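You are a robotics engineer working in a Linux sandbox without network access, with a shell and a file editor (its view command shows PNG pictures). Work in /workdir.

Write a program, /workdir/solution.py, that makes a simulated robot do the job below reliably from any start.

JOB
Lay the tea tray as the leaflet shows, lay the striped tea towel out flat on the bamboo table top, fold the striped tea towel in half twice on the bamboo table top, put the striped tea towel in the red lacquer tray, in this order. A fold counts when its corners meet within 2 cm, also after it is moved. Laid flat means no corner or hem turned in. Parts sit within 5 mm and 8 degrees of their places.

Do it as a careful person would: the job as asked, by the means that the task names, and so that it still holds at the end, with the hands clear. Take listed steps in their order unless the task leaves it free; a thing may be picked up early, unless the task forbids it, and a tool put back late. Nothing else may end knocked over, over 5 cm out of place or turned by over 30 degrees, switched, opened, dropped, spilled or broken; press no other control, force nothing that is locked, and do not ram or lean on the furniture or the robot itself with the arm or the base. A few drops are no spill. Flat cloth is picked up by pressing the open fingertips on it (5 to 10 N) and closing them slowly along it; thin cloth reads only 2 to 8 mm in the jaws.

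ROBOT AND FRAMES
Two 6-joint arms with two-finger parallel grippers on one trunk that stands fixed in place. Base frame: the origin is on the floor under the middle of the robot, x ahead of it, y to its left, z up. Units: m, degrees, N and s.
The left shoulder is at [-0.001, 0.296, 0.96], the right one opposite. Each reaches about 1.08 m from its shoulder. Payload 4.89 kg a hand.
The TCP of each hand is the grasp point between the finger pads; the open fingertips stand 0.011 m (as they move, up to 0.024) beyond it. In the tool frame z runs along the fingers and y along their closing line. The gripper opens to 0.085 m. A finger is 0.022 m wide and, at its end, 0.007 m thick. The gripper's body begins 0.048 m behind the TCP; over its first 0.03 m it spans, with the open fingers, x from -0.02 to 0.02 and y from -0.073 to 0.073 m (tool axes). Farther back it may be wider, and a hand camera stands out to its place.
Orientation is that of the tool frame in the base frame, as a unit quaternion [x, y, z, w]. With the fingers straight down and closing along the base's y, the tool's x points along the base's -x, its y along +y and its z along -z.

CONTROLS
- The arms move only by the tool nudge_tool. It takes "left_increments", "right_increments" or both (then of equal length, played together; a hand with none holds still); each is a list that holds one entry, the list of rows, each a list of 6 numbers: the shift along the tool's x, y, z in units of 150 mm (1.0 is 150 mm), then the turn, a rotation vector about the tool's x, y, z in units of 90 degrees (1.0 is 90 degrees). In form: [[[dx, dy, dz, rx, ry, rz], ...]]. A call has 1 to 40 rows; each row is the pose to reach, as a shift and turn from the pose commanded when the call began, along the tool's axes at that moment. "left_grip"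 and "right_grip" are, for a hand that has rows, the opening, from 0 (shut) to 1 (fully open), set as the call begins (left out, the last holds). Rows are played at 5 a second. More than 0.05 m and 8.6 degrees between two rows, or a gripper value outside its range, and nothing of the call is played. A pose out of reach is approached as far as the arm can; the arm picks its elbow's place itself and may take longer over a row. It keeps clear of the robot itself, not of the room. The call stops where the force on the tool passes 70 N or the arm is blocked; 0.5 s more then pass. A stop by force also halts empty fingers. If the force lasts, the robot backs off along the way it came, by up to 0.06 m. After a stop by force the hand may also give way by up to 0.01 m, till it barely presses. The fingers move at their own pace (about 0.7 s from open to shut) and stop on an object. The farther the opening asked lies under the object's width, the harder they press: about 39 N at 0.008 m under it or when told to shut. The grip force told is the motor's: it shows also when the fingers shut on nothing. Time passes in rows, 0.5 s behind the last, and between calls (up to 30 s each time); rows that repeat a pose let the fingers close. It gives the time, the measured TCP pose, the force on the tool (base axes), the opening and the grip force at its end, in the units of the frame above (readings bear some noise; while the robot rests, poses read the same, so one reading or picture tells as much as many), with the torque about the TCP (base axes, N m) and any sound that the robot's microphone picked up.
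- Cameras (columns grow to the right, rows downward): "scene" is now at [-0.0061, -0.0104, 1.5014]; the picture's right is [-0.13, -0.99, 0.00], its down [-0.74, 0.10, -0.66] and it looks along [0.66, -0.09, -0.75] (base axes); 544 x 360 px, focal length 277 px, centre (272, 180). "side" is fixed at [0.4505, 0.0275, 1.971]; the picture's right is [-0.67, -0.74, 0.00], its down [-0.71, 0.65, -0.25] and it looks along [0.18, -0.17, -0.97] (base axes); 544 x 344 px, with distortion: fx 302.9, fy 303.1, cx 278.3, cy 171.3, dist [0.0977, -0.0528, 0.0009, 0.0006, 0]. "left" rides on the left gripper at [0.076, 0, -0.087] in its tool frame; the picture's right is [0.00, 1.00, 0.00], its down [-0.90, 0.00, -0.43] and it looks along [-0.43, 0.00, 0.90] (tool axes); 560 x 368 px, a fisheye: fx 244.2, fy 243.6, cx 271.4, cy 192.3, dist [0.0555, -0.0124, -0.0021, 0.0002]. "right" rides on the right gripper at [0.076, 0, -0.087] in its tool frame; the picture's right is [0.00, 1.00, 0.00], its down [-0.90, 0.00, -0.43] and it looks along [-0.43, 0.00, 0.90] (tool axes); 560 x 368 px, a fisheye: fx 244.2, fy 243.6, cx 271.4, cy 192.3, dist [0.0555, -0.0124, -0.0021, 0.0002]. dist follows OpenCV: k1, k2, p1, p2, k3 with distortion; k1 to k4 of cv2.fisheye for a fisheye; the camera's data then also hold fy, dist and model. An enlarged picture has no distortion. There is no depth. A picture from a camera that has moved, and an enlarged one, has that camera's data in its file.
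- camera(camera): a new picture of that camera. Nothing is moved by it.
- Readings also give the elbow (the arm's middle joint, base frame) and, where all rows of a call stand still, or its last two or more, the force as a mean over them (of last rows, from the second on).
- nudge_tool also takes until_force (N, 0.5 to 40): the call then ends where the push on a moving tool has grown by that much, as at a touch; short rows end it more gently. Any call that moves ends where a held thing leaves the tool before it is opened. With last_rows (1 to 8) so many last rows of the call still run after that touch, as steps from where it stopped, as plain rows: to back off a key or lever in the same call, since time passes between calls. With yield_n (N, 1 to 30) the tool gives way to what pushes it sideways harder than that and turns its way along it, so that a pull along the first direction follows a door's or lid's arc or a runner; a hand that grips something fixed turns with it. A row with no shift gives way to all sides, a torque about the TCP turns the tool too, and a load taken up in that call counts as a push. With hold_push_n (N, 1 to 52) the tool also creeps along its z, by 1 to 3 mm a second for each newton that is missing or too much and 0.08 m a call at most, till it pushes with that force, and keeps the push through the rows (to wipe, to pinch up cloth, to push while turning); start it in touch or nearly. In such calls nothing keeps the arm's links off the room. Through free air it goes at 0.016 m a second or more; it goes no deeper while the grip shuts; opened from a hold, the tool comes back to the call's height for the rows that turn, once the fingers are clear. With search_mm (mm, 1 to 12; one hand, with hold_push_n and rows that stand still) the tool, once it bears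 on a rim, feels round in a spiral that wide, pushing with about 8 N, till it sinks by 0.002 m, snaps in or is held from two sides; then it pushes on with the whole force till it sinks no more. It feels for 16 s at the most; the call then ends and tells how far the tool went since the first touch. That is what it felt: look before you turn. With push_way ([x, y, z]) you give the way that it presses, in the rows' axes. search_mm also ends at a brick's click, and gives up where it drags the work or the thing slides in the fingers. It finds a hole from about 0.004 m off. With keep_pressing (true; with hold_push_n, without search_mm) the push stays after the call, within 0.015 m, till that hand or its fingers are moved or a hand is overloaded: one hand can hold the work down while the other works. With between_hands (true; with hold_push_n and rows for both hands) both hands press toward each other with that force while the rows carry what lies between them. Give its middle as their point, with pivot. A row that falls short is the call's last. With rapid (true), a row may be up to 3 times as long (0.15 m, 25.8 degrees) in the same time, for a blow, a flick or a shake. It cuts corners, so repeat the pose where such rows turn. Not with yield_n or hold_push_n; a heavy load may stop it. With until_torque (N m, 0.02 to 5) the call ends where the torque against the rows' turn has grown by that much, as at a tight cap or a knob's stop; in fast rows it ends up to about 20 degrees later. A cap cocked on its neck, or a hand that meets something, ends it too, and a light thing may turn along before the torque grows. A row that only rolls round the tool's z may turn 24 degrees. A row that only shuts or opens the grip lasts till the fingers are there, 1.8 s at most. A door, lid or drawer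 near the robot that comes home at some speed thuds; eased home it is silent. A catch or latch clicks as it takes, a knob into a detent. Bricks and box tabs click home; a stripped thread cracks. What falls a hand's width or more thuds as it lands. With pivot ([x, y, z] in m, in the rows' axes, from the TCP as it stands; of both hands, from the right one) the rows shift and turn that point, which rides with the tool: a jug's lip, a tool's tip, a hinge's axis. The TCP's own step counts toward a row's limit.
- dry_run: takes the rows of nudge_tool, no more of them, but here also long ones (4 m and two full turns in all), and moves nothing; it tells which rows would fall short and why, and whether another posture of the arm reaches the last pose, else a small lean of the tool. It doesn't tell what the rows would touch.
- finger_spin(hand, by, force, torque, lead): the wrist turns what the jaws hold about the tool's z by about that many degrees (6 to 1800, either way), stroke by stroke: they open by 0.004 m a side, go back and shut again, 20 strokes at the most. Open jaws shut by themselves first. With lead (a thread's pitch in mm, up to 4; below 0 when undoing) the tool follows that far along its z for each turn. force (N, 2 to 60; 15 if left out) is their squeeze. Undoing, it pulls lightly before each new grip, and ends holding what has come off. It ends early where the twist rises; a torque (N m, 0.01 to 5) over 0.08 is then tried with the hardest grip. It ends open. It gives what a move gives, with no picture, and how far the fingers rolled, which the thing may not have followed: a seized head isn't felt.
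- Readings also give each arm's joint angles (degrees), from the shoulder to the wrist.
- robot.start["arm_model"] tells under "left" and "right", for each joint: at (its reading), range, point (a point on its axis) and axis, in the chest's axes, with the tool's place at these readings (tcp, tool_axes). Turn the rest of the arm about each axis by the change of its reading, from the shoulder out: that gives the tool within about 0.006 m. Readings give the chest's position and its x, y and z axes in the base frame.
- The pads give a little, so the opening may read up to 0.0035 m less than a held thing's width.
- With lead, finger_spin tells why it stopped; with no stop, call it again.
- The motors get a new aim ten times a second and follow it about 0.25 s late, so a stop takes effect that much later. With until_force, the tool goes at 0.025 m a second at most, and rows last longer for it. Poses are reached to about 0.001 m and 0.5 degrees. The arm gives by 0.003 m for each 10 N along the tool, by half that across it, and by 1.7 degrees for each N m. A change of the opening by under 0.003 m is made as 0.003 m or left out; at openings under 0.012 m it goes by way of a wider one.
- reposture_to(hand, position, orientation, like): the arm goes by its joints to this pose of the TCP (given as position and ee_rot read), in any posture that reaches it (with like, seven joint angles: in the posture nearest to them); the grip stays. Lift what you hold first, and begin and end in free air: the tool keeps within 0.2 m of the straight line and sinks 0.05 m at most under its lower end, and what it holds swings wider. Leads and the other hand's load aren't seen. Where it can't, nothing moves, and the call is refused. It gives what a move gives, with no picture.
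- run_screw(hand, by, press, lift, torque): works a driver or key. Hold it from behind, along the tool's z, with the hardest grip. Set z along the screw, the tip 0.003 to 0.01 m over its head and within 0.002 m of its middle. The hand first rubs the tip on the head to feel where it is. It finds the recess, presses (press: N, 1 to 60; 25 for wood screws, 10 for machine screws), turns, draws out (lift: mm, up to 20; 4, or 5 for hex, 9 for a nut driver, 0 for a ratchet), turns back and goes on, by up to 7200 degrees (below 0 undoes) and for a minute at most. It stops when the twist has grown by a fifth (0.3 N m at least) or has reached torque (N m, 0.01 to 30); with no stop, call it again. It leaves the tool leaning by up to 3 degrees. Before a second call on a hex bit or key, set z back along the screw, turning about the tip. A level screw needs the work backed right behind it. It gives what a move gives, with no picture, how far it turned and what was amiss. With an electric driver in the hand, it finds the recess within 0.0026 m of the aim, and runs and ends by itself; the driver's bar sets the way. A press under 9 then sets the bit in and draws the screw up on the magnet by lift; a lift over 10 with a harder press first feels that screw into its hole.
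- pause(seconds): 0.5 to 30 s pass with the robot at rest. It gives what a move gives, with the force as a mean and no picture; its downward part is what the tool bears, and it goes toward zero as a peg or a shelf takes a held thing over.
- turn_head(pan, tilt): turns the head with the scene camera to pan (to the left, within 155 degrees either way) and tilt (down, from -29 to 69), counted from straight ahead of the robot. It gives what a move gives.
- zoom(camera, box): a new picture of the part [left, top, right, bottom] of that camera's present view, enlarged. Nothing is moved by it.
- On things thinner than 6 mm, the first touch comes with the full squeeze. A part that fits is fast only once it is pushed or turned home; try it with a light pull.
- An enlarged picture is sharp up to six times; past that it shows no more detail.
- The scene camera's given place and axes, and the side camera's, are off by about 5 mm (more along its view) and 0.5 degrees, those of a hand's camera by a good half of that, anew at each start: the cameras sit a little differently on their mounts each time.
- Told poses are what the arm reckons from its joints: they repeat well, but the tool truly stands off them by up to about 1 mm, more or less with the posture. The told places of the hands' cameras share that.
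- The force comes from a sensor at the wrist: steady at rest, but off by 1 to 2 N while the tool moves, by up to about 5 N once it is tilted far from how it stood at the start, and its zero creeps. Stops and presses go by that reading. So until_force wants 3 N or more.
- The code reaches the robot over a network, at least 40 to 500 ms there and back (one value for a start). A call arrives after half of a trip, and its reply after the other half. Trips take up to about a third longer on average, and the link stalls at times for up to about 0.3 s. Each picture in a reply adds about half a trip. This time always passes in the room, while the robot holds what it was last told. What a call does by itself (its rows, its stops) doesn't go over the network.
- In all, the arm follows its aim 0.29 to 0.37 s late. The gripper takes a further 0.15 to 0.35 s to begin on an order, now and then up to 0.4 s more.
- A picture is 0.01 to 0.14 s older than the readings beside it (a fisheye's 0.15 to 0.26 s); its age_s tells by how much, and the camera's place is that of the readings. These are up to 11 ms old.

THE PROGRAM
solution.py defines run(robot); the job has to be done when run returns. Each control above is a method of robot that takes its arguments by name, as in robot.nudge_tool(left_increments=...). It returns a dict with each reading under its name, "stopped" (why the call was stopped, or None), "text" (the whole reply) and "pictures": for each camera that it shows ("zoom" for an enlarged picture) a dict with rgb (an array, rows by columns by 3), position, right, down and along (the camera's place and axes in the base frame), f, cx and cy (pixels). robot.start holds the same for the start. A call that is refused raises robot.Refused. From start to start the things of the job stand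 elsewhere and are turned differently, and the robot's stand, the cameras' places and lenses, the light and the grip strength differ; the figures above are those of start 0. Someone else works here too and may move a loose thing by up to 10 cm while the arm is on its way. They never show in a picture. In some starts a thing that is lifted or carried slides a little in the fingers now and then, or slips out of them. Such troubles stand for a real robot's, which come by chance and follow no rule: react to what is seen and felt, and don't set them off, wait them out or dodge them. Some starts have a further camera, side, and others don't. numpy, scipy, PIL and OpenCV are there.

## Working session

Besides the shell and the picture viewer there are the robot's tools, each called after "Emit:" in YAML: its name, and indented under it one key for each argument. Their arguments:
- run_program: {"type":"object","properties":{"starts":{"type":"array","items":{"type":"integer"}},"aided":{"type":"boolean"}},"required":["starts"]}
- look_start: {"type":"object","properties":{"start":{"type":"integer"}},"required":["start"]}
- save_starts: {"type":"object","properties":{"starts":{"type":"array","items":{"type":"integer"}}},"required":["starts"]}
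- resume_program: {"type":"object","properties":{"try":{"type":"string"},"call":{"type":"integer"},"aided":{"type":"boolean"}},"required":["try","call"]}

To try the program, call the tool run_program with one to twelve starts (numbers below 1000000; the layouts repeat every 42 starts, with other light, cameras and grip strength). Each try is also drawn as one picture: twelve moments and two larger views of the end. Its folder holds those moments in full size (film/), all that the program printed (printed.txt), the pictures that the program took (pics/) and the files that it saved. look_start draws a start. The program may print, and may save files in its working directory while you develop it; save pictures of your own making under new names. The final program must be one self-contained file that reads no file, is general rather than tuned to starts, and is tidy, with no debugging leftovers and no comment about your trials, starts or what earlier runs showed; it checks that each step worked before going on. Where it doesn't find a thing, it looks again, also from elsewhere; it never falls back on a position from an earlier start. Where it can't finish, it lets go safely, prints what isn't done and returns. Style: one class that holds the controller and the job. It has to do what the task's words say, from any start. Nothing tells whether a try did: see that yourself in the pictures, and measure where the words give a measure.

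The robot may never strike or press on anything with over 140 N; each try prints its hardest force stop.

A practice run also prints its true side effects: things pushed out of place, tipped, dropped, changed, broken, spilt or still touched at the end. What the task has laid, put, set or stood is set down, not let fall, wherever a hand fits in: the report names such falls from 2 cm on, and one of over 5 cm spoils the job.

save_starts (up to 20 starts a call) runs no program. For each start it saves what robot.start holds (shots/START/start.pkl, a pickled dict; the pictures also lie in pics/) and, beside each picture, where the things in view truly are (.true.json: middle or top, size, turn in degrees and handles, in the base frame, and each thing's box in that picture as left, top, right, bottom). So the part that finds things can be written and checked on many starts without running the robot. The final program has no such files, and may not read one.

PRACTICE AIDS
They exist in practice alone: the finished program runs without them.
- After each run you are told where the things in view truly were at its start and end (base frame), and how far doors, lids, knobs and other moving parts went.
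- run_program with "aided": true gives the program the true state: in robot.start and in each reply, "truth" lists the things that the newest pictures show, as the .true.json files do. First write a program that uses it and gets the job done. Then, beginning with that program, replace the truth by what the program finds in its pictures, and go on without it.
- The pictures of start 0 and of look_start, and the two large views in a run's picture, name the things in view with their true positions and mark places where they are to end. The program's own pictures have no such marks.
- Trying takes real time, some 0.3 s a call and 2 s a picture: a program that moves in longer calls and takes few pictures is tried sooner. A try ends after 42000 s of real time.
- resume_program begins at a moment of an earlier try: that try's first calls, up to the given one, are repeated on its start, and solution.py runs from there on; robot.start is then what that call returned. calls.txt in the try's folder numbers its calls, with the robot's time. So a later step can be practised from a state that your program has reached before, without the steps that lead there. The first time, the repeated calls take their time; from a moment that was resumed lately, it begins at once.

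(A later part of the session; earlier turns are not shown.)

```bash
cd /workdir; cat src/60_cloth.py | tail -n +261
```

```text
            if abs(turn) < 110 and self.can_take(poses):
                self.pinch(poses)
                return {h: np.clip(p[3] + turn, -140, 140) for h, p in poses.items()}
        return None

    def take_edge(self, ends):
        """Pinches both corners of an edge; gives the hands' yaws that square it up."""
        poses = {h: self.corner_pose(h, *end, -89 * SIDE[h]) for h, end in ends.items()}
        self.pinch(poses)
        return {h: poses[h][3] + wrap(-90 * SIDE[h] - heading(end[1])) for h, end in ends.items()}

    def draw_over_edge(self, yaws):
        """Lets the towel hang in front of the table and draws it in over the edge, which smooths it."""
        edge = vec(self.front, self.lane, TABLE)
        span = self.hang_taut(edge + (0.1, 0, 0.37), TOWEL[1] - 0.03, yaws)
        track = edge + [(-0.05, 0, 0.36), (-0.05, 0, 0.15), (0.06, 0, 0.04), (0.2, 0, 0.025), (0.345, 0, 0.015)]
        self.carry(self.side_by_side(track, span, yaws), speed=0.15)
        self.let_go(HANDS)

    def lay_flat(self, yaws):
        """Lays the towel out toward the robot, lets the held hem unroll over the table's edge and slides it in."""
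        edge = vec(self.front, self.lane, TABLE)
        track = [*laying_track(edge + (0.04, 0, 0.02), -X, 0.3, 0.04), edge + (-0.008, 0, 0.018)]
        span = self.hang_taut(edge + (0.25, 0, 0.36), TOWEL[1] - 0.03, yaws)
        self.carry(self.side_by_side([track[0] + 0.03 * Z], span, yaws), speed=0.12, hold=3)
        self.carry(self.side_by_side(track, span, yaws), speed=0.15, hold=1)
        self.let_go(HANDS)
        poses = {h: self.leaned(h, edge + (0.34, 0.11 * SIDE[h], 0.001), -60 * SIDE[h], opening=0) - pose(0.09 * X)
                 for h in HANDS}
        self.hover(poses, 0)
        self.press(poses, 3)
        self.move({h: [self.shifted(h, 0.08 * X)] for h in HANDS}, speed=0.05, hold=2, hold_push_n=3)
        self.lift_off(HANDS)

    def stroke_out(self, sheet, k, gap):
        """Strokes a curled corner outward with the shut fingertips and presses it down."""
        hand = "left" if k > 1 else "right"
        outward = unit(unit(sheet[k] - sheet[k - 1]) + unit(sheet[k] - sheet[k - 3]))
        corner = self.leaned(hand, vec(sheet[k], TABLE + 0.0042), wrap(heading(outward), 180), opening=0)
        start, end = (corner - pose(vec(inside * outward, 0)) for inside in (0.022 + 2 * gap, 0.006))
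        self.rest(OTHER[hand])
        self.hover({hand: start}, 0)
        self.go(hand, start, speed=0.04, hold=2)
        self.go(hand, end, speed=0.02, hold=1)
        self.set_grip([hand], None, hold=10, hold_push_n=6)
        self.lift_off([hand])

    # ---------------------------------------------------------------- folding the towel

    def first_fold(self, sheet):
        """Pinches the towel at both ends of its middle line and lifts it till the halves hang together.
        They are drawn in over the table's edge, behind fingertips that lean like a brush."""
        ends = {"left": sheet[2:].mean(0) + (0.002, 0), "right": sheet[:2].mean(0) + (0.002, 0)}
        ridge = unit(ends["left"] - ends["right"])
        self.pinch({h: self.pinch_pose(h, ends[h] - 0.02 * SIDE[h] * ridge, heading(ridge), -90 * SIDE[h], 0, CREASE)
                    for h in HANDS}, CREASE)
        span, edge = norm(self.tip("left") - self.tip("right")) - 0.001, vec(self.front, self.lane, TABLE)
        track = ((0.18, 0.19, 0), (-0.06, 0.2, 0), (-0.06, 0.08, 0), (0.04, 0.035, 10), (0.12, 0.02, 25), (0.2, 0.006, BRUSH))
        paths = {h: [self.leaned(h, edge + (x, SIDE[h] * span / 2, z), -90 * SIDE[h], -lean * X[:2], 0)
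                     for x, z, lean in track] for h in HANDS}
        self.carry({h: path[:2] for h, path in paths.items()}, speed=0.12, hold=3)
        self.carry({h: path[2:] for h, path in paths.items()}, speed=0.1)
        self.slip_off(HANDS, 0.03 * (Z + X))
        return self.folded(HALVED)

    def slide(self, spot, yaw, track):
        """Presses the open left fingertips on the towel at a spot, and leads them through places and turns."""
        track = np.vstack([vec(spot, 0), track])
        for tilt in (0, 10, 20):
            path = [tip_pose(vec(x, y, TABLE + 0.005), yaw + turn, tilt * towards(yaw + turn), OPEN)
                    for x, y, turn in track]
            if all(self.possible("left", above(p, 0.03)) for p in path):
                break
        self.rest("right")
        self.hover({"left": path[0]}, OPEN)
        self.press({"left": path[0]}, 4)
        sunk = self.at("left")[2] - path[0][2]
        self.go("left", *(above(p, sunk) for p in path[1:]), speed=0.05, turn=25, hold=1, hold_push_n=4)
        self.lift_off(["left"])

    def turn_to_edge(self, sheet):
        """Turns the once folded towel so that its fold is on the right and one end juts over the table's edge."""
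        turn = -SLIP * heading(sheet[2:].sum(0) - sheet[:2].sum(0))
        self.slide(sheet.mean(0), 20, [(self.front + x, self.lane + y, share * turn)
                                       for x, y, share in ((0.16, 0, 0.33), (0.18, 0, 0.67), (0.17, 0.04, 1))])
        sheet = self.folded(HALVED[::-1])
        lengths = norm(sheet[[1, 2]] - sheet[[0, 3]])[:, None]
        for _ in range(3):
            end, turn = sheet[[0, 3]].mean(0), 90 - heading(sheet[3] - sheet[0])
            self.slide(end + 0.07 * towards(-turn), -turn, [(self.front + 0.069 - JUT, self.lane + 0.04, turn)])
            sheet = self.folded(HALVED[::-1], slack=0.04, blunt=0.04)
            # The jutting end droops, so its corners are reckoned from the far ones.
            sheet[[0, 3]] = sheet[[1, 2]] + lengths * unit(sheet[0] + sheet[3] - sheet[1] - sheet[2])
            if np.abs(sheet[[0, 3], 0] + JUT - self.front).max() < 0.005:
                return sheet
        raise RuntimeError("the towel would not come to lie at the table's edge")

    def scoop_poses(self, hand, side):
        """The poses that lead the lower finger down beside a jutting corner, under it, and up with it."""
        best, lean = SCOOP[hand]
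        for way in best - SIDE[hand] * np.arange(0, 19, 2):
            poses = []
            for inside, height, opening in SCOOPING:
                p = pose((self.front, side - inside * SIDE[hand], TABLE + height), way - 90, lean * towards(way))
                p = p - pose(axes(p) @ (0, -opening / 2, fingertip(opening)))
                hull = p[:3] + hand_hull(opening) @ axes(p).T
                lowest = hull[hull[:, 2] < TABLE + 0.003]
                poses.append(p + pose((self.front - 0.002 - lowest[:, 0].max()) * X))
            if all(self.possible(hand, p, PINCH) for p in [above(poses[0], 0.06), *poses]):
                return poses
        raise RuntimeError(f"the {hand} hand can't reach under the towel's end")

    def take_fold(self, hand, spot, inward):
        """Shuts the fingers on a fold step by step, so that the inner one stays where it pins all layers."""
        yaw = wrap(heading(inward) + 90, 180)
        poses = {hand: self.leaned(hand, vec(spot + 0.006 * inward, TABLE + 0.002), yaw, 4 * inward, NIP)}
        self.hover(poses, NIP)
        self.press(poses, 4)
        for opening in (0.024, 0.018, 0.012, 0):
            self.go(hand, self.shifted(hand, vec(0.003 * inward, 0)), speed=0.01, grip=opening, hold=3, hold_push_n=4)

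    def take_by_faces(self, corners):
        poses = {h: self.scoop_poses(h, corner[1]) for h, corner in corners.items()}
        self.travel({h: poses[h][0] for h in HANDS}, TABLE + 0.1, grip=SCOOPING[0][2])
        for stage, (_, _, opening) in enumerate(SCOOPING[1:], 1):
            if self.move({h: [poses[h][stage]] for h in HANDS}, speed=0.05, grip=opening, hold=stage - 1):
                raise RuntimeError("a hand was stopped at the table's edge")
        if self.holding() == ["left"]:
            self.take_fold("right", vec(self.front + 0.004, corners["right"][1]), Y[:2])
        if len(self.holding()) < 2:
            raise RuntimeError("the fingers missed the towel's end")

    def second_fold(self, sheet):
        """Takes one end of the towel by its corners and turns it over like a page."""
        sheet = self.turn_to_edge(sheet)
        corners = {"left": sheet[3], "right": sheet[0]}
        self.take_by_faces(corners)
        half, paths = (self.tip("left")[1] - self.tip("right")[1]) / 2 - 0.001, {}
        for hand, (way, lean) in SCOOP.items():
            start = self.tip(hand) - 0.003 * SIDE[hand] * Y
            end = vec(sheet[1:3].mean(0) + SIDE[hand] * half * unit(sheet[2] - sheet[1]), TABLE + 0.006)
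            end[0] -= start[0] - corners[hand][0] + 0.004
            held, last = vec(way - 90, lean * towards(way)), vec(TURNED[hand], 0, -BRUSH * SIDE[hand])
            turns = [held + rolled * (last - held) for _, _, rolled in PAGE]
            paths[hand] = [self.leaned(hand, start + share * (end - start) + height * Z, turn[0], turn[1:], 0)
                           for (share, height, _), turn in zip(PAGE, turns)]
        self.carry(paths, speed=0.1, hold=1)
        self.set_grip(HANDS, 0.02, hold=4)
        self.move({h: [self.shifted(h, (0, 0.03 * SIDE[h], 0.008))] for h in HANDS}, speed=0.05)
        return self.folded(QUARTERED[::-1])

    def slip_off(self, hands, by):
        """Opens the fingers just enough to leave a fold lying, and draws them away."""
        self.move({h: [self.shifted(h, 0.007 * Z)] for h in hands}, speed=0.01, grip=0.022, hold=4)
        self.lift_off(hands, by, speed=0.06)

    def folded(self, size, **tolerances):
        sheet = lies_as(self.survey(), size, **tolerances)
        if sheet is None:
            raise RuntimeError("the fold came out uneven")
        return sheet

    def put_in_tray(self, sheet):
        """Takes the folded towel by the middle of its fold and draws it low over the rim, so that it never hangs."""
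        middle, turn = self.find_red_tray()
        goal, way = vec(middle, TABLE), vec(towards(turn + 90), 0)
        beside = goal - 0.235 * way
        beside[0] = np.clip(beside[0], self.front + 0.11, self.front + 0.29)
        spin = turn - heading(sheet[2:].sum(0) - sheet[:2].sum(0))
        self.slide(sheet.mean(0), 20, np.linspace(vec(sheet.mean(0), 0), vec(beside[:2], spin), 4)[1:])
        sheet = self.folded(QUARTERED)

        def leaning(spot, lean):
            return self.leaned("left", spot, turn, -lean * way[:2], 0)

        self.rest("right")
        self.take_fold("left", sheet[2:].mean(0), towards(heading(sheet[2] - sheet[3]) - 90))
        track = ((-0.11, 0.06, 20), (-0.03, 0.05, 30), (0.03, 0.02, BRUSH), (0.078, 0.015, BRUSH))
        self.carry({"left": [leaning(goal + on * way + up * Z, lean) for on, up, lean in track]}, speed=0.06)
        self.slip_off(["left"], 0.04 * Z + 0.01 * way)
        pic = self.look_down(middle - (0, 0.08), 0.45, 0.25)
        sheet = lies_as(towel_view(pic, middle, 0.2, self.front, RED_FLOOR + 0.004), QUARTERED)
        if sheet is None or depth_in(find_red_tray(pic, middle) or self.find_red_tray(), sheet).min() < 0:
            raise RuntimeError("the towel came to lie untidily in the tray")

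    # ---------------------------------------------------------------- the job

    def put_towel_away(self):
        self.find_red_tray()
        for lying in ["heaped"] + 5 * ["folded"]:
            try:
                return self.put_in_tray(self.second_fold(self.first_fold(self.spread_towel(lying))))
            except RuntimeError as trouble:
                self.recover(trouble)
        raise RuntimeError("the towel would not stay neatly folded")

    def work(self):
        """Does the steps in their order; where one can't be finished, lets go and says what isn't done."""
        steps = (("finding the table and the tea tray", self.find_workplace, self.put_part_down),
                 ("laying the tea tray", self.lay_tea_tray, self.put_part_down),
                 ("spreading and folding the towel into the red tray", self.put_towel_away, self.put_towel_down),
                 ("seeing that the tea tray is still laid", self.lay_tea_tray, self.put_part_down))
        troubles = (RuntimeError, self.robot.Refused)
        for number, (_, step, let_go) in enumerate(steps):
            try:
                step()
            except troubles as trouble:
                print(f"Stopped, as {trouble}. Not done: {'; '.join(name for name, _, _ in steps[number:])}.")
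                with contextlib.suppress(*troubles):
                    let_go()
                break
        for hand in HANDS if self.tray is not None else ():
            with contextlib.suppress(*troubles):
                self.rest(hand)
```

```bash
cd /workdir; cat src/30_clothvision.py; cat src/40_ctrl.py
```

```text
def towel_view(pic, centre, half, front, height=0.002):
    """The table from above: its points, and which of them are towel, teal cloth, and in view."""
    points = grid(centre, half, VIEW_STEP, TABLE + height)
    tone, seen = sample(pic, points)
    made = materials(tone)
    teal = grown(grown(made["teal"] & seen & (tone[..., 0] < 0.75), -1), 1)
    green, blue = hues(tone)
    other = (green > 0.08) & (blue > 0.19) & (blue + green > 0.29) & seen & (points[..., 0] > front)
    cloth = grown(grown(teal | other & grown(teal, 11), 2), -2)
    cloth = grown(grown(ndimage.binary_fill_holes(cloth), -1), 1)
    return {"points": points, "towel": largest(cloth, teal), "teal": teal, "seen": seen}


def covered(view):
    """The area that the towel covers, as a share of its whole."""
    return view["towel"].sum() * VIEW_STEP ** 2 / TOWEL.prod()


def extent(view):
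    """The towel's greatest length as it lies."""
    return np.ptp(view["points"][view["towel"]][:, :2] @ towards(np.arange(0, 180, 10)).T, axis=0).max()


def outline(view):
    """The towel's outline in even steps, anticlockwise, and where it is the towel's own edge."""
    contours, _ = cv2.findContours(view["towel"].astype(np.uint8), cv2.RETR_EXTERNAL, cv2.CHAIN_APPROX_NONE)
    if not contours or len(contours[0]) < 60:
        return np.zeros((0, 2)), np.zeros(0, bool)
    j, i = contours[0][:, 0].T
    line = ndimage.gaussian_filter1d(view["points"][i, j, :2], 1.0, axis=0, mode="wrap")
    own = ndimage.binary_erosion(view["seen"], iterations=3)[i, j]
    along = vec(0, np.cumsum(norm(np.diff(line, axis=0))))
    even = np.arange(0, along[-1], VIEW_STEP)
    return np.stack([np.interp(even, along, c) for c in line.T], 1), np.interp(even, along, own) > 0.5


def stripe_heading(view, centre, radius):
    """Which way the stripes run about a point."""
    inside = grown(view["towel"], -3) & (norm(view["points"][..., :2] - centre[:2]) < radius)
    gx, gy = np.gradient(cv2.GaussianBlur(view["teal"].astype(np.float32), (0, 0), 1.5))
    return np.angle(((gx + 1j * gy) ** 2)[inside].sum(), deg=True) / 2 + 90


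def find_tips(view):
    """The points of the outline as (tip, inward way, flaw); a true corner lying flat has a flaw under 1.
    The tip is where the hems meet, even if the cloth is curled there."""
    line, own = outline(view)
    before, after = (np.roll(line, k, axis=0) - line for k in (22, -22))
    angles = (heading(before.T) - heading(after.T)) % 360
    tips, steps = [], np.arange(12, 32)
    for i in np.flatnonzero((angles < 135) & (angles == ndimage.minimum_filter1d(angles, 31, mode="wrap"))):
        arms = [(i + side * steps) % len(line) for side in (-1, 1)]
        if not own[i] or own[np.hstack(arms)].mean() < 0.7:
            continue
        fits = [np.polyfit(steps, line[arm], 1) for arm in arms]
        (a, p), (b, q) = [(unit(slope), start) for slope, start in fits]
        bent = max(norm(np.vander(steps, 2) @ fit - line[arm]).max() for fit, arm in zip(fits, arms))
        meeting = p + a * np.linalg.lstsq(np.c_[a, -b], q - p, rcond=None)[0][0]
        blunt, inward = norm(meeting - line).min(), unit(a + b)
        flaws = (abs((heading(a) - heading(b)) % 360 - 90) / 20, bent / 0.003, blunt / 0.015)
        tips.append((meeting if blunt < 0.014 else line[i], inward, norm(flaws)))
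    return tips


def end_of(view, line, way):
    """The towel's outermost point in some way, and the way from there into the cloth."""
    tip = line[np.argmax(line @ way)]
    cloth = view["points"][view["towel"]][:, :2]
    return tip, unit(cloth[norm(cloth - tip) < 0.05].mean(0) - tip)


def plain_length(view, start, way):
    """How far a narrow band runs from a point before it meets a stripe or leaves the cloth."""
    band = np.arange(0.01, 0.15, VIEW_STEP)[:, None, None] * towards(way) + np.outer((-0.004, 0.004), towards(way + 90))
    cells = np.moveaxis((start + band - view["points"][0, 0, :2]) / VIEW_STEP, -1, 0)
    return VIEW_STEP * np.cumprod(ndimage.map_coordinates(view["teal"], cells, order=0).all(1)).sum()


def short_edges(view):
    """The short edges that lie in the open, the clearest first; no stripe crosses the cloth beside them.
    For each: the hand for its corner, the corner, the ways along it and into the cloth, and its other end."""
    (line, _), edges = outline(view), []
    for tip, middle, flaw in find_tips(view):
        for hand in HANDS:
            along, inward = towards(heading(middle) + 45 * SIDE[hand] * np.array([1, -1]))
            plain = max(plain_length(view, tip + depth * inward, heading(along) + askew)
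                        for depth in (0.02, 0.026) for askew in (-8, 0, 8))
            beside = (np.abs((line - tip) @ inward) < 0.07) & (norm(line - tip) < TOWEL[1] + 0.02)
            end = end_of(view, line[beside], along - 0.3 * inward)
            lacking = abs(norm(end[0] - tip) - TOWEL[1])
            if flaw < 2 and plain > 0.07 and lacking < 0.08:
                edges.append((flaw + 20 * lacking - 10 * plain, hand, tip, along, inward, end))
    return [edge[1:] for edge in sorted(edges, key=lambda edge: edge[0])]


def lies_open(view):
    """Whether most of the towel is spread, with its stripes running across the table's depth."""
    middle = view["points"][view["towel"]].mean(0)
    return covered(view) > 0.65 and abs(wrap(stripe_heading(view, middle, 0.12) - 90, 180)) < 30


def edge_ends(view, way):
    """For each hand, its corner of the edge that faces that way: (tip, way along the hem, way inward)."""
    (line, _), tips, ends = outline(view), find_tips(view), {}
    turn = wrap(stripe_heading(view, line.mean(0), 0.12) - 90, 180)
    for hand in HANDS:
        outward = towards(heading(way + SIDE[hand] * Y) + turn)
        end = line[np.argmax(line @ outward)]
        near = [t for t in tips if norm(t[0] - end) < 0.025 and t[1] @ outward < -0.9]
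        tip, inward, _ = min(near + [(end, -outward, 3.0)], key=lambda t: t[2])
        ends[hand] = (tip, *towards(heading(inward) + 45 * SIDE[hand] * way[0] * np.array([1, -1])))
    return ends


def fit_sheet(view):
    """The four corners of the towel as it lies (near right, far right, far left, near left), and the
    largest distance between its outline and the straight sides, away from the corners."""
    line, own = outline(view)
    if len(line) == 0 or own.mean() < 0.9:
        return None
    box = cv2.boxPoints(cv2.minAreaRect(line.astype(np.float32))).astype(float)
    corners = box[np.argsort(heading((box - box.mean(0)).T))]
    for _ in range(2):
        sides = []
        nearest = side_distances(line, corners).argmin(0)
        for k in range(4):
            if np.sum(nearest == k) < 10:
                return None
            sides.append(cv2.fitLine(1000 * line[nearest == k], cv2.DIST_HUBER, 0, 0.01, 0.001).reshape(2, 2))
        corners = np.array([p + a * np.linalg.lstsq(np.c_[a, -b], q - p, rcond=None)[0][0]
                            for (a, p), (b, q) in zip(np.roll(sides, 1, axis=0), sides)]) / 1000
    plain = line[norm(line - corners[:, None]).min(0) > 0.04]
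    return corners, side_distances(plain, corners).min(0).max(initial=0)


def lies_as(view, size, slack=0.016, blunt=0.013):
    """The towel's corners if it covers a neat rectangle of that size (along x, along y), else None."""
    sheet, uneven = fit_sheet(view) or (None, np.inf)
    if uneven > slack or corner_gaps(view, sheet).max() > blunt:
        return None
    excess = norm(np.roll(sheet, -1, axis=0) - sheet) - np.tile(size, 2)
    return sheet if -slack < excess.min() and excess.max() < 0.012 else None


def corner_gaps(view, sheet):
    """How far the cloth stays from each corner; a curled one leaves a gap."""
    return norm(outline(view)[0] - sheet[:, None]).min(1)


def side_distances(points, corners):
    sides = (np.roll(corners, -1, axis=0) - corners)[:, None]
    offsets = points - corners[:, None]
    share = np.clip((offsets * sides).sum(-1) / (sides ** 2).sum(-1), 0, 1)
    return norm(offsets - share[..., None] * sides)


def find_red_tray(pic, centre):
    """The red tray's middle and the heading of its length, or None."""
    points = grid(centre, 0.35, VIEW_STEP, TABLE + RED_RIM)
    tone, seen = sample(pic, points)
    red = largest(grown(grown(grown(materials(tone)["red"] & seen, 3), -6), 3))
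    if red.sum() < 0.25 * RED_TRAY.prod() / VIEW_STEP ** 2:
        return None
    middle, size, angle = cv2.minAreaRect(points[red][:, :2].astype(np.float32))
    if np.abs(np.sort(size)[::-1] - RED_TRAY).max() > 0.015:
        return None
    return np.array(middle), wrap(angle + 90 * (size[0] < size[1]), 180)


def depth_in(red_tray, points):
    """How far inside the red tray's outline points lie."""
    middle, turn = red_tray
    return (RED_TRAY / 2 - np.abs((points[..., :2] - middle) @ rot(Z, turn)[:2, :2])).min(-1)


class TeaJob:
    """The controller and the job. A step that can't be done raises RuntimeError."""

    def __init__(self, robot):
        self.robot = robot
        self.first = self.now = robot.start
        chest = np.array(robot.start["chest position"])
        self.arm = {h: arm_chain(robot.start["arm_model"][h], chest) for h in HANDS}
        self.mount = {h: np.zeros(6) for h in HANDS}
        self.wall = None
        self.front = None
        self.back = None
        self.tray = None
        self.seated = {}
        self.red_tray = None
        self.lane = None

    # ---------------------------------------------------------------- moving

    def call(self, name, **arguments):
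        reply = getattr(self.robot, name)(**arguments)
        if "left_position" in reply:
            self.now = reply
        return reply

    def frame(self, hand):
        return np.array(self.now[hand + "_position"]), Rotation.from_quat(self.now[hand + "_ee_rot"]).as_matrix()

    def at(self, hand):
        return pose_of(*self.frame(hand))

    def tip(self, hand):
        tcp, R = self.frame(hand)
        return tcp + fingertip(self.opening(hand)) * R[:, 2]

    def opening(self, hand):
        return self.now[hand + "_gripper_width"]

    def joints(self, hand):
        return np.array(self.now[hand + "_joint angles"])[self.arm[hand]["keep"]]

    def posture(self, hand, p):
        """The joint angles at a pose; None if it is out of reach."""
        arm = self.arm[hand]
        seed = arm["at"].copy()
        seed[-1] += np.sign(arm["axis"][-1][2]) * (p[3] - pose_of(arm["tcp"], arm["axes"])[3])
        return inverse(arm, p, seed)

    def gap_between(self, poses):
        """How far the two arms stay from each other at their poses."""
        a, b = (np.vstack([arm_balls(self.arm[h], self.posture(h, p)),
                           np.pad(p[:3] + hand_hull(PINCH) @ axes(p).T, ((0, 0), (0, 1)))]) for h, p in poses.items())
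        return (norm(a[:, None, :3] - b[:, :3]) - a[:, 3:] - b[:, 3]).min()

    def wall_room(self, hand, p, opening=OPEN):
        """How far arm and hand stay from the wall at a pose; None if it is out of reach."""
        arm, joints = self.arm[hand], self.posture(hand, p)
        if joints is None:
            return None
        if self.wall is None:
            return np.inf
        points = forward(arm, joints)[2]
        if (points[4, ::2] < TRUNK).all():
            return None
        return min((points[2:, 1] - LINK_RADII).min(), (p[:3] + hand_hull(opening) @ axes(p).T)[:, 1].min()) - self.wall

    def possible(self, hand, p, opening=OPEN, margin=WALL_MARGIN):
        room = self.wall_room(hand, p, opening)
        return room is not None and room >= margin

    def leaned(self, hand, spot, yaw=0.0, lean=(0.0, 0.0), opening=OPEN):
        """A pose with the fingertips at a spot, leaning as little more as reach and wall require."""
        outward = unit(spot[:2] - self.arm[hand]["point"][0][:2])
        more = [d * way for d in range(5, 61, 5) for way in (outward, -Y[:2], unit(outward - Y[:2]), -outward)]
        for extra in [np.zeros(2)] + more:
            p = tip_pose(spot, yaw, lean + extra, opening)
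            if self.possible(hand, p, opening):
                return p
        raise RuntimeError(f"the {hand} hand can't reach {np.round(spot, 2)}")

    def move(self, paths, speed=0.22, turn=38.0, grip=None, hold=0, **options):
        """Leads one or both hands through lists of poses; tells why they were stopped, or None."""
        knots = {h: np.vstack([self.at(h), path]) for h, path in paths.items()}
        seconds = 1e-3
        for k in knots.values():
            d = np.diff(k, axis=0)
            swing = np.hypot(d[:, 3], norm(d[:, 4:])) + 0.3 * np.minimum(np.abs(d[:, 3]), norm(d[:, 4:]))
            seconds = np.maximum(seconds, np.maximum(norm(d[:, :3]) / speed, swing / turn))
        times = vec(0, np.cumsum(seconds))
        count = int(np.ceil(times[-1] * 5))
        steps = np.ones(1) if times[-1] < 0.1 else vec(0.5, np.ones(count - 1), 0.5)
        moments = np.cumsum(vec(steps, np.zeros(hold))) / steps.sum() * times[-1]
        rows = {h: np.stack([np.interp(moments, times, c) for c in k.T], 1) for h, k in knots.items()}
        return self.play(rows, grip, **options)

    def play(self, rows, grip=None, **options):
        for hand, poses in rows.items():
            limit = min(0.002, (self.wall_room(hand, self.at(hand), self.opening(hand)) or 0) - 0.002)
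            rooms = [self.wall_room(hand, p, self.opening(hand)) for p in poses[::-3]]
            if any(room is not None and room < limit for room in rooms):
                raise RuntimeError(f"the {hand} arm's way leads into the wall")
        count = len(next(iter(rows.values())))
        for part in np.array_split(np.arange(count), int(np.ceil(count / 40))):
            arguments = dict(options)
            for hand, poses in rows.items():
                tcp, R = self.frame(hand)
                arguments[hand + "_increments"] = [[
                    vec((p[:3] - tcp) @ R / 0.15, rotvec(R.T @ axes(p)) / (np.pi / 2)).tolist() for p in poses[part]]]
                if grip is not None:
                    arguments[hand + "_grip"] = float(np.clip(grip / OPEN, 0, 1))
            stopped = self.call("nudge_tool", **arguments)["stopped"]
            if stopped:
                return stopped
            if not options and any(norm((self.at(h) - poses[part[-1]])[:3]) > 0.025 for h, poses in rows.items()):
                return "out of reach"
        return None

    def go(self, hand, *path, **how):
        return self.move({hand: path}, **how)

    def shifted(self, hand, by):
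        return self.at(hand) + vec(by, 0, 0, 0)

    def set_grip(self, hands, opening, **how):
        return self.move({h: [self.at(h)] for h in hands}, grip=opening, **how)

    # ---------------------------------------------------------------- looking

    def look(self, hand, at=None, radius=None):
        """A picture from a hand's camera; with a point and a radius, an enlarged one of that spot."""
        tcp, R = self.frame(hand)
        if at is None:
            pic = self.call("camera", camera=hand)["pictures"][hand]
        else:
            pic = self.call("zoom", camera=hand, box=self.zoom_box(hand, at, radius))["pictures"]["zoom"]
        pic = remounted(pic, self.mount[hand])
        ahead = [b for b in self.arm_blocks(OTHER[hand]) if ((b - pic["position"]) @ pic["along"]).min() > 0.02]
        pic["mask"] = unhidden(pic, [*(tcp + finger_blocks(self.opening(hand)) @ R.T), *ahead])
        pic["tone"] = (pic["rgb"].astype(np.float32) + 1) / wood_colour(pic["rgb"], pic["mask"])
        return pic

    def arm_blocks(self, hand):
        tcp, R = self.frame(hand)
        hull = hand_hull(self.opening(hand))
        ball = [vec(np.cos(up) * towards(a), np.sin(up)) for a in range(0, 360, 45) for up in (-1, 0, 1)]
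        return [*(tcp + finger_blocks(self.opening(hand)) @ R.T), tcp + hull[hull[:, 2] < -0.069] @ R.T,
                *(b[:3] + 1.1 * b[3] * np.array(ball) for b in arm_balls(self.arm[hand], self.joints(hand)))]

    def zoom_box(self, hand, at, radius):
        first, (tcp, R) = self.first, self.frame(hand)
        wide = first["pictures"][hand]
        spot = first[hand + "_position"] + Rotation.from_quat(first[hand + "_ee_rot"]).apply((at - tcp) @ R)
        size = np.array(wide["rgb"].shape[1::-1])
        half = np.clip(wide["f"] * np.arctan(radius / norm(spot - wide["position"])), 35, size[1] / 2)
        middle = np.clip(project(wide, spot), half, size - half)
        return [int(v) for v in vec(middle - half, middle + half)]
```

```bash
cd /workdir; for s in 0 3 5 8 10 13 19 26; do echo "== $s"; grep -n -A14 "NIP left" runs/035_start$s/log.txt | cut -c1-260 | head -16; done
```

```text
== 0
112:[273|755s|2720] NIP left 0.0047
113-[274|755s|2728] TOWEL pinched [[244, 471, 1], [243, 479, 7], [252, 478, 12], [246, 469, 5]] 0.24 0.762 [0.0047, 0.0853]
114-[274|755s|2728]    tips [[159.0, 588.0, 2.0], [49.0, 191.0, 260.0]] [[0.4, 0.6, 4.9], [-0.8, 0.6, -0.2]]
115-[276|762s|2800] TOWEL carry [[232, 718, 5], [230, 731, 11], [238, 734, 18], [234, 725, 11]] 0.25 0.77 [0.0043, 0.0853]
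116-[277|762s|2808] TOWEL laid [[232, 718, 5], [230, 731, 11], [238, 734, 18], [234, 725, 11]] 0.25 0.77 [0.0043, 0.0853]
117-[277|762s|2808]    tips [[148.0, 847.0, 18.0], [49.0, 191.0, 260.0]] [[0.3, -1.0, -1.3], [-0.8, 0.5, 0.4]]
118-[282|775s|2855] TOWEL check2 [[232, 718, 5], [230, 731, 11], [238, 734, 17], [234, 725, 10]] 0.25 0.766 [0.0223, 0.0853]
119-[282|775s|2855] SHEET True ([181.0, 148.0, 170.0, 143.0], 0.0018, [11.0, 7.0, 3.0, 3.0]) area 0.979
120-[282|775s|2855] CHECKPOINT 282 
121-[282|775s|2855] put_in_tray [[[0.6417999863624573, -0.17659999430179596], [0.7799000144004822, -0.17659999430179596], [0.7727000117301941, 0.009399999864399433], [0.6304000020027161, -0.0003000000142492354]]] -> None
122-[288|788s|2873] inspect_tray [[0.7802, -0.4378, 88.0957]] -> None
123-[288|788s|2873] lay_tea_tray [] -> None
124-[289|792s|2878] END
125-[291|796s|2883] TOWEL check0 [[232, 718, 5], [230, 731, 11], [238, 734, 17], [234, 725, 10]] 0.25 0.766 [0.0223, 0.0853]
126-[291|796s|2883] SHEET False None area 0.138
== 3
88:[226|567s|1822] NIP left 0.0024
89-[227|567s|1826] TOWEL pinched [[261, 459, 1], [259, 469, 12], [255, 458, 7], [256, 478, 12]] 0.25 0.764 [0.0024, 0.0853]
90-[227|567s|1826]    tips [[160.0, 589.0, 2.0], [49.0, 191.0, 260.0]] [[-0.2, 0.2, 4.2], [0.2, -0.1, 0.1]]
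91-[229|574s|1898] TOWEL carry [[250, 696, 5], [249, 707, 16], [243, 697, 13], [248, 729, 10]] 0.27 0.773 [0.0024, 0.0853]
92-[230|574s|1903] TOWEL laid [[250, 696, 5], [249, 707, 16], [243, 697, 13], [248, 729, 10]] 0.27 0.773 [0.0024, 0.0853]
93-[230|574s|1903]    tips [[160.0, 846.0, 17.0], [49.0, 191.0, 260.0]] [[-1.1, -1.7, -0.3], [-0.4, -0.4, -0.1]]
94-[235|586s|1950] TOWEL check2 [[250, 698, 5], [249, 708, 16], [243, 698, 12], [249, 730, 10]] 0.27 0.771 [0.0224, 0.0853]
95-[235|586s|1950] SHEET False ([176.0, 167.0, 174.0, 153.0], 0.003, [2.0, 3.0, 6.0, 3.0]) area 1.080
96-[235|586s|1950] CHECKPOINT 235 
97-Taking the towel anew: the towel came to lie untidily in the tray.
98-[235|586s|1950] put_towel_down [] -> None
99-[237|588s|1954] find_red_tray [] -> [[0.5443, 0.1315], 1.5275]
100-[239|591s|1960] TOWEL check0 [[250, 698, 5], [249, 708, 16], [243, 698, 12], [249, 730, 10]] 0.27 0.771 [0.0224, 0.0853]
101-[239|591s|1960] SHEET False None area 0.172
102-[239|591s|1960] CHECKPOINT 239 
--
== 5
108:[263|622s|2308] NIP left 0.0024
109-[264|622s|2310] TOWEL pinched [[230, 440, 1], [231, 443, 6], [230, 441, 7], [238, 460, 11]] 0.26 0.765 [0.0024, 0.0852]
110-[264|622s|2310]    tips [[188.0, 597.0, 2.0], [52.0, 189.0, 259.0]] [[0.8, 2.3, 3.9], [-1.0, -0.2, 0.1]]
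111-[266|628s|2373] TOWEL carry [[302, 671, 5], [303, 673, 11], [301, 673, 12], [316, 704, 11]] 0.28 0.772 [0.0024, 0.0852]
112-[267|628s|2375] TOWEL laid [[302, 671, 5], [303, 673, 11], [301, 673, 12], [316, 704, 11]] 0.28 0.772 [0.0024, 0.0852]
113-[267|628s|2375]    tips [[272.0, 842.0, 18.0], [52.0, 189.0, 259.0]] [[-1.3, -0.8, -0.7], [-1.2, 0.2, 0.9]]
114-[272|639s|2416] TOWEL check2 [[302, 671, 5], [303, 673, 10], [301, 673, 12], [317, 703, 10]] 0.28 0.769 [0.0224, 0.0852]
115-[272|639s|2416] SHEET False ([180.0, 167.0, 175.0, 153.0], 0.0033, [1.0, 5.0, 7.0, 4.0]) area 1.084
116-[272|639s|2416] CHECKPOINT 272 
117-Taking the towel anew: the towel came to lie untidily in the tray.
118-[272|639s|2416] put_towel_down [] -> None
119-[274|641s|2420] find_red_tray [] -> [[0.7796, 0.0752], -19.0935]
120-[276|643s|2424] TOWEL check0 [[302, 671, 5], [303, 673, 10], [301, 673, 12], [317, 703, 10]] 0.28 0.769 [0.0224, 0.0852]
121-[276|643s|2424] SHEET False None area 0.156
122-[276|643s|2424] CHECKPOINT 276 
== 8
87:[224|529s|1712] NIP left 0.0016
88-[225|529s|1714] TOWEL pinched [[217, 483, 2], [218, 490, 1], [235, 518, 7], [215, 482, 5]] 0.26 0.766 [0.0016, 0.0853]
89-[225|529s|1714]    tips [[134.0, 624.0, 3.0], [49.0, 190.0, 261.0]] [[1.3, 1.3, 3.6], [0.1, -0.7, -1.1]]
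90-[227|535s|1765] TOWEL carry [[227, 710, 6], [226, 713, 5], [257, 761, 5], [225, 710, 13]] 0.28 0.771 [0.0016, 0.0853]
91-[228|535s|1767] TOWEL laid [[227, 710, 6], [226, 713, 5], [257, 761, 5], [225, 710, 13]] 0.28 0.771 [0.0016, 0.0853]
92-[228|535s|1767]    tips [[159.0, 872.0, 17.0], [49.0, 190.0, 261.0]] [[2.5, -0.8, 0.0], [0.2, -1.4, -0.9]]
93-[233|546s|1803] TOWEL check2 [[227, 712, 6], [226, 715, 5], [258, 763, 5], [225, 712, 13]] 0.29 0.768 [0.0216, 0.0853]
94-[233|546s|1803] SHEET False ([201.0, 172.0, 178.0, 146.0], 0.0233, [2.0, 26.0, 4.0, 0.0]) area 1.123
95-[233|546s|1803] CHECKPOINT 233 
96-Taking the towel anew: the towel came to lie untidily in the tray.
97-[233|546s|1803] put_towel_down [] -> None
98-[235|548s|1807] find_red_tray [] -> [[0.5867, 0.1083], -5.3145]
99-[237|551s|1812] TOWEL check0 [[227, 712, 6], [226, 715, 5], [258, 763, 5], [225, 712, 13]] 0.29 0.768 [0.0216, 0.0853]
100-[237|551s|1812] SHEET False None area 0.156
101-[237|551s|1812] CHECKPOINT 237 
== 10
87:[230|629s|2171] NIP left 0.002
88-[231|629s|2176] TOWEL pinched [[311, 463, 1], [311, 468, 13], [308, 467, 13], [310, 486, 13]] 0.25 0.765 [0.002, 0.0851]
89-[231|629s|2176]    tips [[232.0, 607.0, 2.0], [49.0, 191.0, 261.0]] [[-0.1, 1.4, 5.0], [0.5, -0.3, -0.1]]
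90-[233|636s|2247] TOWEL carry [[340, 706, 5], [340, 711, 16], [337, 709, 17], [344, 742, 12]] 0.27 0.779 [0.002, 0.0851]
91-[234|636s|2255] TOWEL laid [[340, 706, 5], [340, 711, 16], [337, 709, 17], [344, 742, 12]] 0.27 0.779 [0.002, 0.0851]
92-[234|636s|2255]    tips [[264.0, 865.0, 16.0], [49.0, 191.0, 261.0]] [[0.3, -1.7, 0.5], [0.3, 0.1, -0.1]]
93-[239|650s|2312] TOWEL check2 [[340, 708, 5], [340, 713, 16], [337, 711, 16], [344, 744, 12]] 0.28 0.776 [0.022, 0.0851]
94-[239|650s|2312] SHEET False ([177.0, 166.0, 175.0, 152.0], 0.0026, [2.0, 3.0, 8.0, 4.0]) area 1.075
95-[239|650s|2312] CHECKPOINT 239 
96-Taking the towel anew: the towel came to lie untidily in the tray.
97-[239|650s|2312] put_towel_down [] -> None
98-[241|653s|2317] find_red_tray [] -> [[0.6876, 0.2008], -6.6667]
99-[243|656s|2323] TOWEL check0 [[340, 708, 5], [340, 713, 16], [337, 711, 16], [344, 744, 12]] 0.28 0.776 [0.022, 0.0851]
100-[243|656s|2323] SHEET False None area 0.151
101-[243|656s|2323] CHECKPOINT 243 
== 13
103:[245|566s|1959] NIP left 0.0035
104-[246|566s|1961] TOWEL pinched [[189, 454, 1], [192, 459, 4], [191, 450, 5], [197, 465, 11]] 0.25 0.769 [0.0035, 0.0851]
105-[246|566s|1961]    tips [[167.0, 604.0, 2.0], [50.0, 190.0, 259.0]] [[-0.2, 0.6, 3.4], [-0.2, 0.0, 0.7]]
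106-[248|572s|2027] TOWEL carry [[283, 678, 5], [287, 684, 8], [288, 680, 11], [297, 699, 14]] 0.26 0.772 [0.0035, 0.0851]
107-[249|572s|2030] TOWEL laid [[283, 678, 5], [287, 683, 8], [288, 680, 11], [297, 699, 14]] 0.26 0.772 [0.0035, 0.0851]
108-[249|572s|2030]    tips [[267.0, 837.0, 17.0], [50.0, 190.0, 259.0]] [[-0.1, 0.0, 0.2], [-0.3, -0.2, 0.8]]
109-[254|583s|2079] TOWEL check2 [[283, 679, 5], [287, 684, 8], [288, 680, 10], [297, 699, 14]] 0.26 0.769 [0.0216, 0.0851]
110-[254|583s|2079] SHEET True ([184.0, 158.0, 170.0, 150.0], 0.0011, [3.0, 5.0, 2.0, 2.0]) area 1.046
111-[254|583s|2079] CHECKPOINT 254 
112-[254|583s|2079] put_in_tray [[[0.5282999873161316, -0.24639999866485596], [0.6769999861717224, -0.24619999527931213], [0.666700005531311, -0.06400000303983688], [0.5200999975204468, -0.06700000166893005]]] -> None
113-[260|594s|2100] inspect_tray [[0.6822, -0.4905, 86.7926]] -> None
114-[260|594s|2100] lay_tea_tray [] -> None
115-[261|597s|2105] END
116-[263|600s|2111] TOWEL check0 [[283, 679, 5], [287, 684, 8], [288, 680, 10], [297, 699, 14]] 0.26 0.769 [0.0216, 0.0851]
117-[263|600s|2111] SHEET False None area 0.124
--
== 19
111:[266|632s|2305] NIP left 0.0043
112-[267|632s|2307] TOWEL pinched [[255, 470, 1], [252, 474, 11], [248, 460, 2], [247, 463, 7]] 0.25 0.769 [0.0043, 0.0852]
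113-[267|632s|2307]    tips [[153.0, 589.0, 2.0], [51.0, 190.0, 260.0]] [[0.0, 1.6, 4.3], [0.2, 0.4, 0.7]]
114-[269|638s|2371] TOWEL carry [[248, 714, 5], [246, 719, 15], [241, 707, 11], [241, 711, 13]] 0.25 0.769 [0.0041, 0.0852]
115-[270|638s|2373] TOWEL laid [[248, 714, 5], [246, 719, 15], [241, 707, 11], [241, 711, 13]] 0.25 0.769 [0.0041, 0.0852]
116-[270|638s|2373]    tips [[155.0, 845.0, 18.0], [51.0, 190.0, 260.0]] [[1.1, 0.6, -0.5], [0.3, 0.3, 0.6]]
117-[275|649s|2415] TOWEL check2 [[250, 717, 5], [247, 722, 15], [242, 710, 10], [243, 714, 13]] 0.26 0.766 [0.0221, 0.0852]
118-[275|649s|2415] SHEET True ([176.0, 153.0, 181.0, 147.0], 0.0014, [3.0, 4.0, 2.0, 5.0]) area 1.031
119-[275|649s|2415] CHECKPOINT 275 
120-[275|649s|2415] put_in_tray [[[0.6132000088691711, -0.2402999997138977], [0.7616000175476074, -0.22990000247955322], [0.7583000063896179, -0.052000001072883606], [0.6086000204086304, -0.05719999969005585]]] -> None
121-[281|660s|2437] inspect_tray [[0.7805, -0.484, 89.4172]] -> None
122-[281|660s|2437] lay_tea_tray [] -> None
123-[282|664s|2442] END
124-[284|666s|2448] TOWEL check0 [[250, 717, 5], [247, 722, 15], [242, 710, 10], [243, 714, 13]] 0.26 0.766 [0.0221, 0.0852]
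125-[284|666s|2448] SHEET False None area 0.143
--
== 26
173:[356|875s|3565] NIP left 0.0025
174-[357|875s|3567] TOWEL pinched [[225, 469, 8], [224, 481, 14], [225, 462, 2], [226, 463, 4]] 0.26 0.765 [0.0025, 0.0853]
175-[357|875s|3567]    tips [[156.0, 606.0, 3.0], [51.0, 189.0, 261.0]] [[0.5, 0.4, 3.3], [-0.4, -0.3, -0.6]]
176-[359|882s|3618] TOWEL carry [[250, 701, 10], [255, 727, 13], [250, 696, 6], [251, 697, 8]] 0.27 0.776 [0.0025, 0.0853]
177-[360|882s|3621] TOWEL laid [[250, 701, 10], [255, 726, 13], [250, 695, 6], [251, 697, 8]] 0.27 0.776 [0.0025, 0.0853]
178-[360|882s|3621]    tips [[202.0, 862.0, 17.0], [51.0, 189.0, 261.0]] [[-0.6, -0.8, -0.8], [0.2, -0.3, 0.3]]
179-[365|893s|3648] TOWEL check2 [[250, 701, 10], [255, 727, 13], [251, 696, 6], [251, 698, 8]] 0.27 0.774 [0.0223, 0.0853]
180-[365|893s|3648] SHEET False ([174.0, 166.0, 173.0, 152.0], 0.0027, [3.0, 3.0, 6.0, 3.0]) area 1.055
181-[365|893s|3648] CHECKPOINT 365 
182-Taking the towel anew: the towel came to lie untidily in the tray.
183-[365|893s|3648] put_towel_down [] -> None
184-[367|895s|3652] find_red_tray [] -> [[0.721, 0.1435], -9.7824]
185-[369|897s|3657] TOWEL check0 [[250, 701, 10], [255, 727, 13], [251, 696, 6], [251, 698, 8]] 0.27 0.774 [0.0223, 0.0853]
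186-[369|897s|3657] SHEET False None area 0.150
187-[369|897s|3657] CHECKPOINT 369 
```

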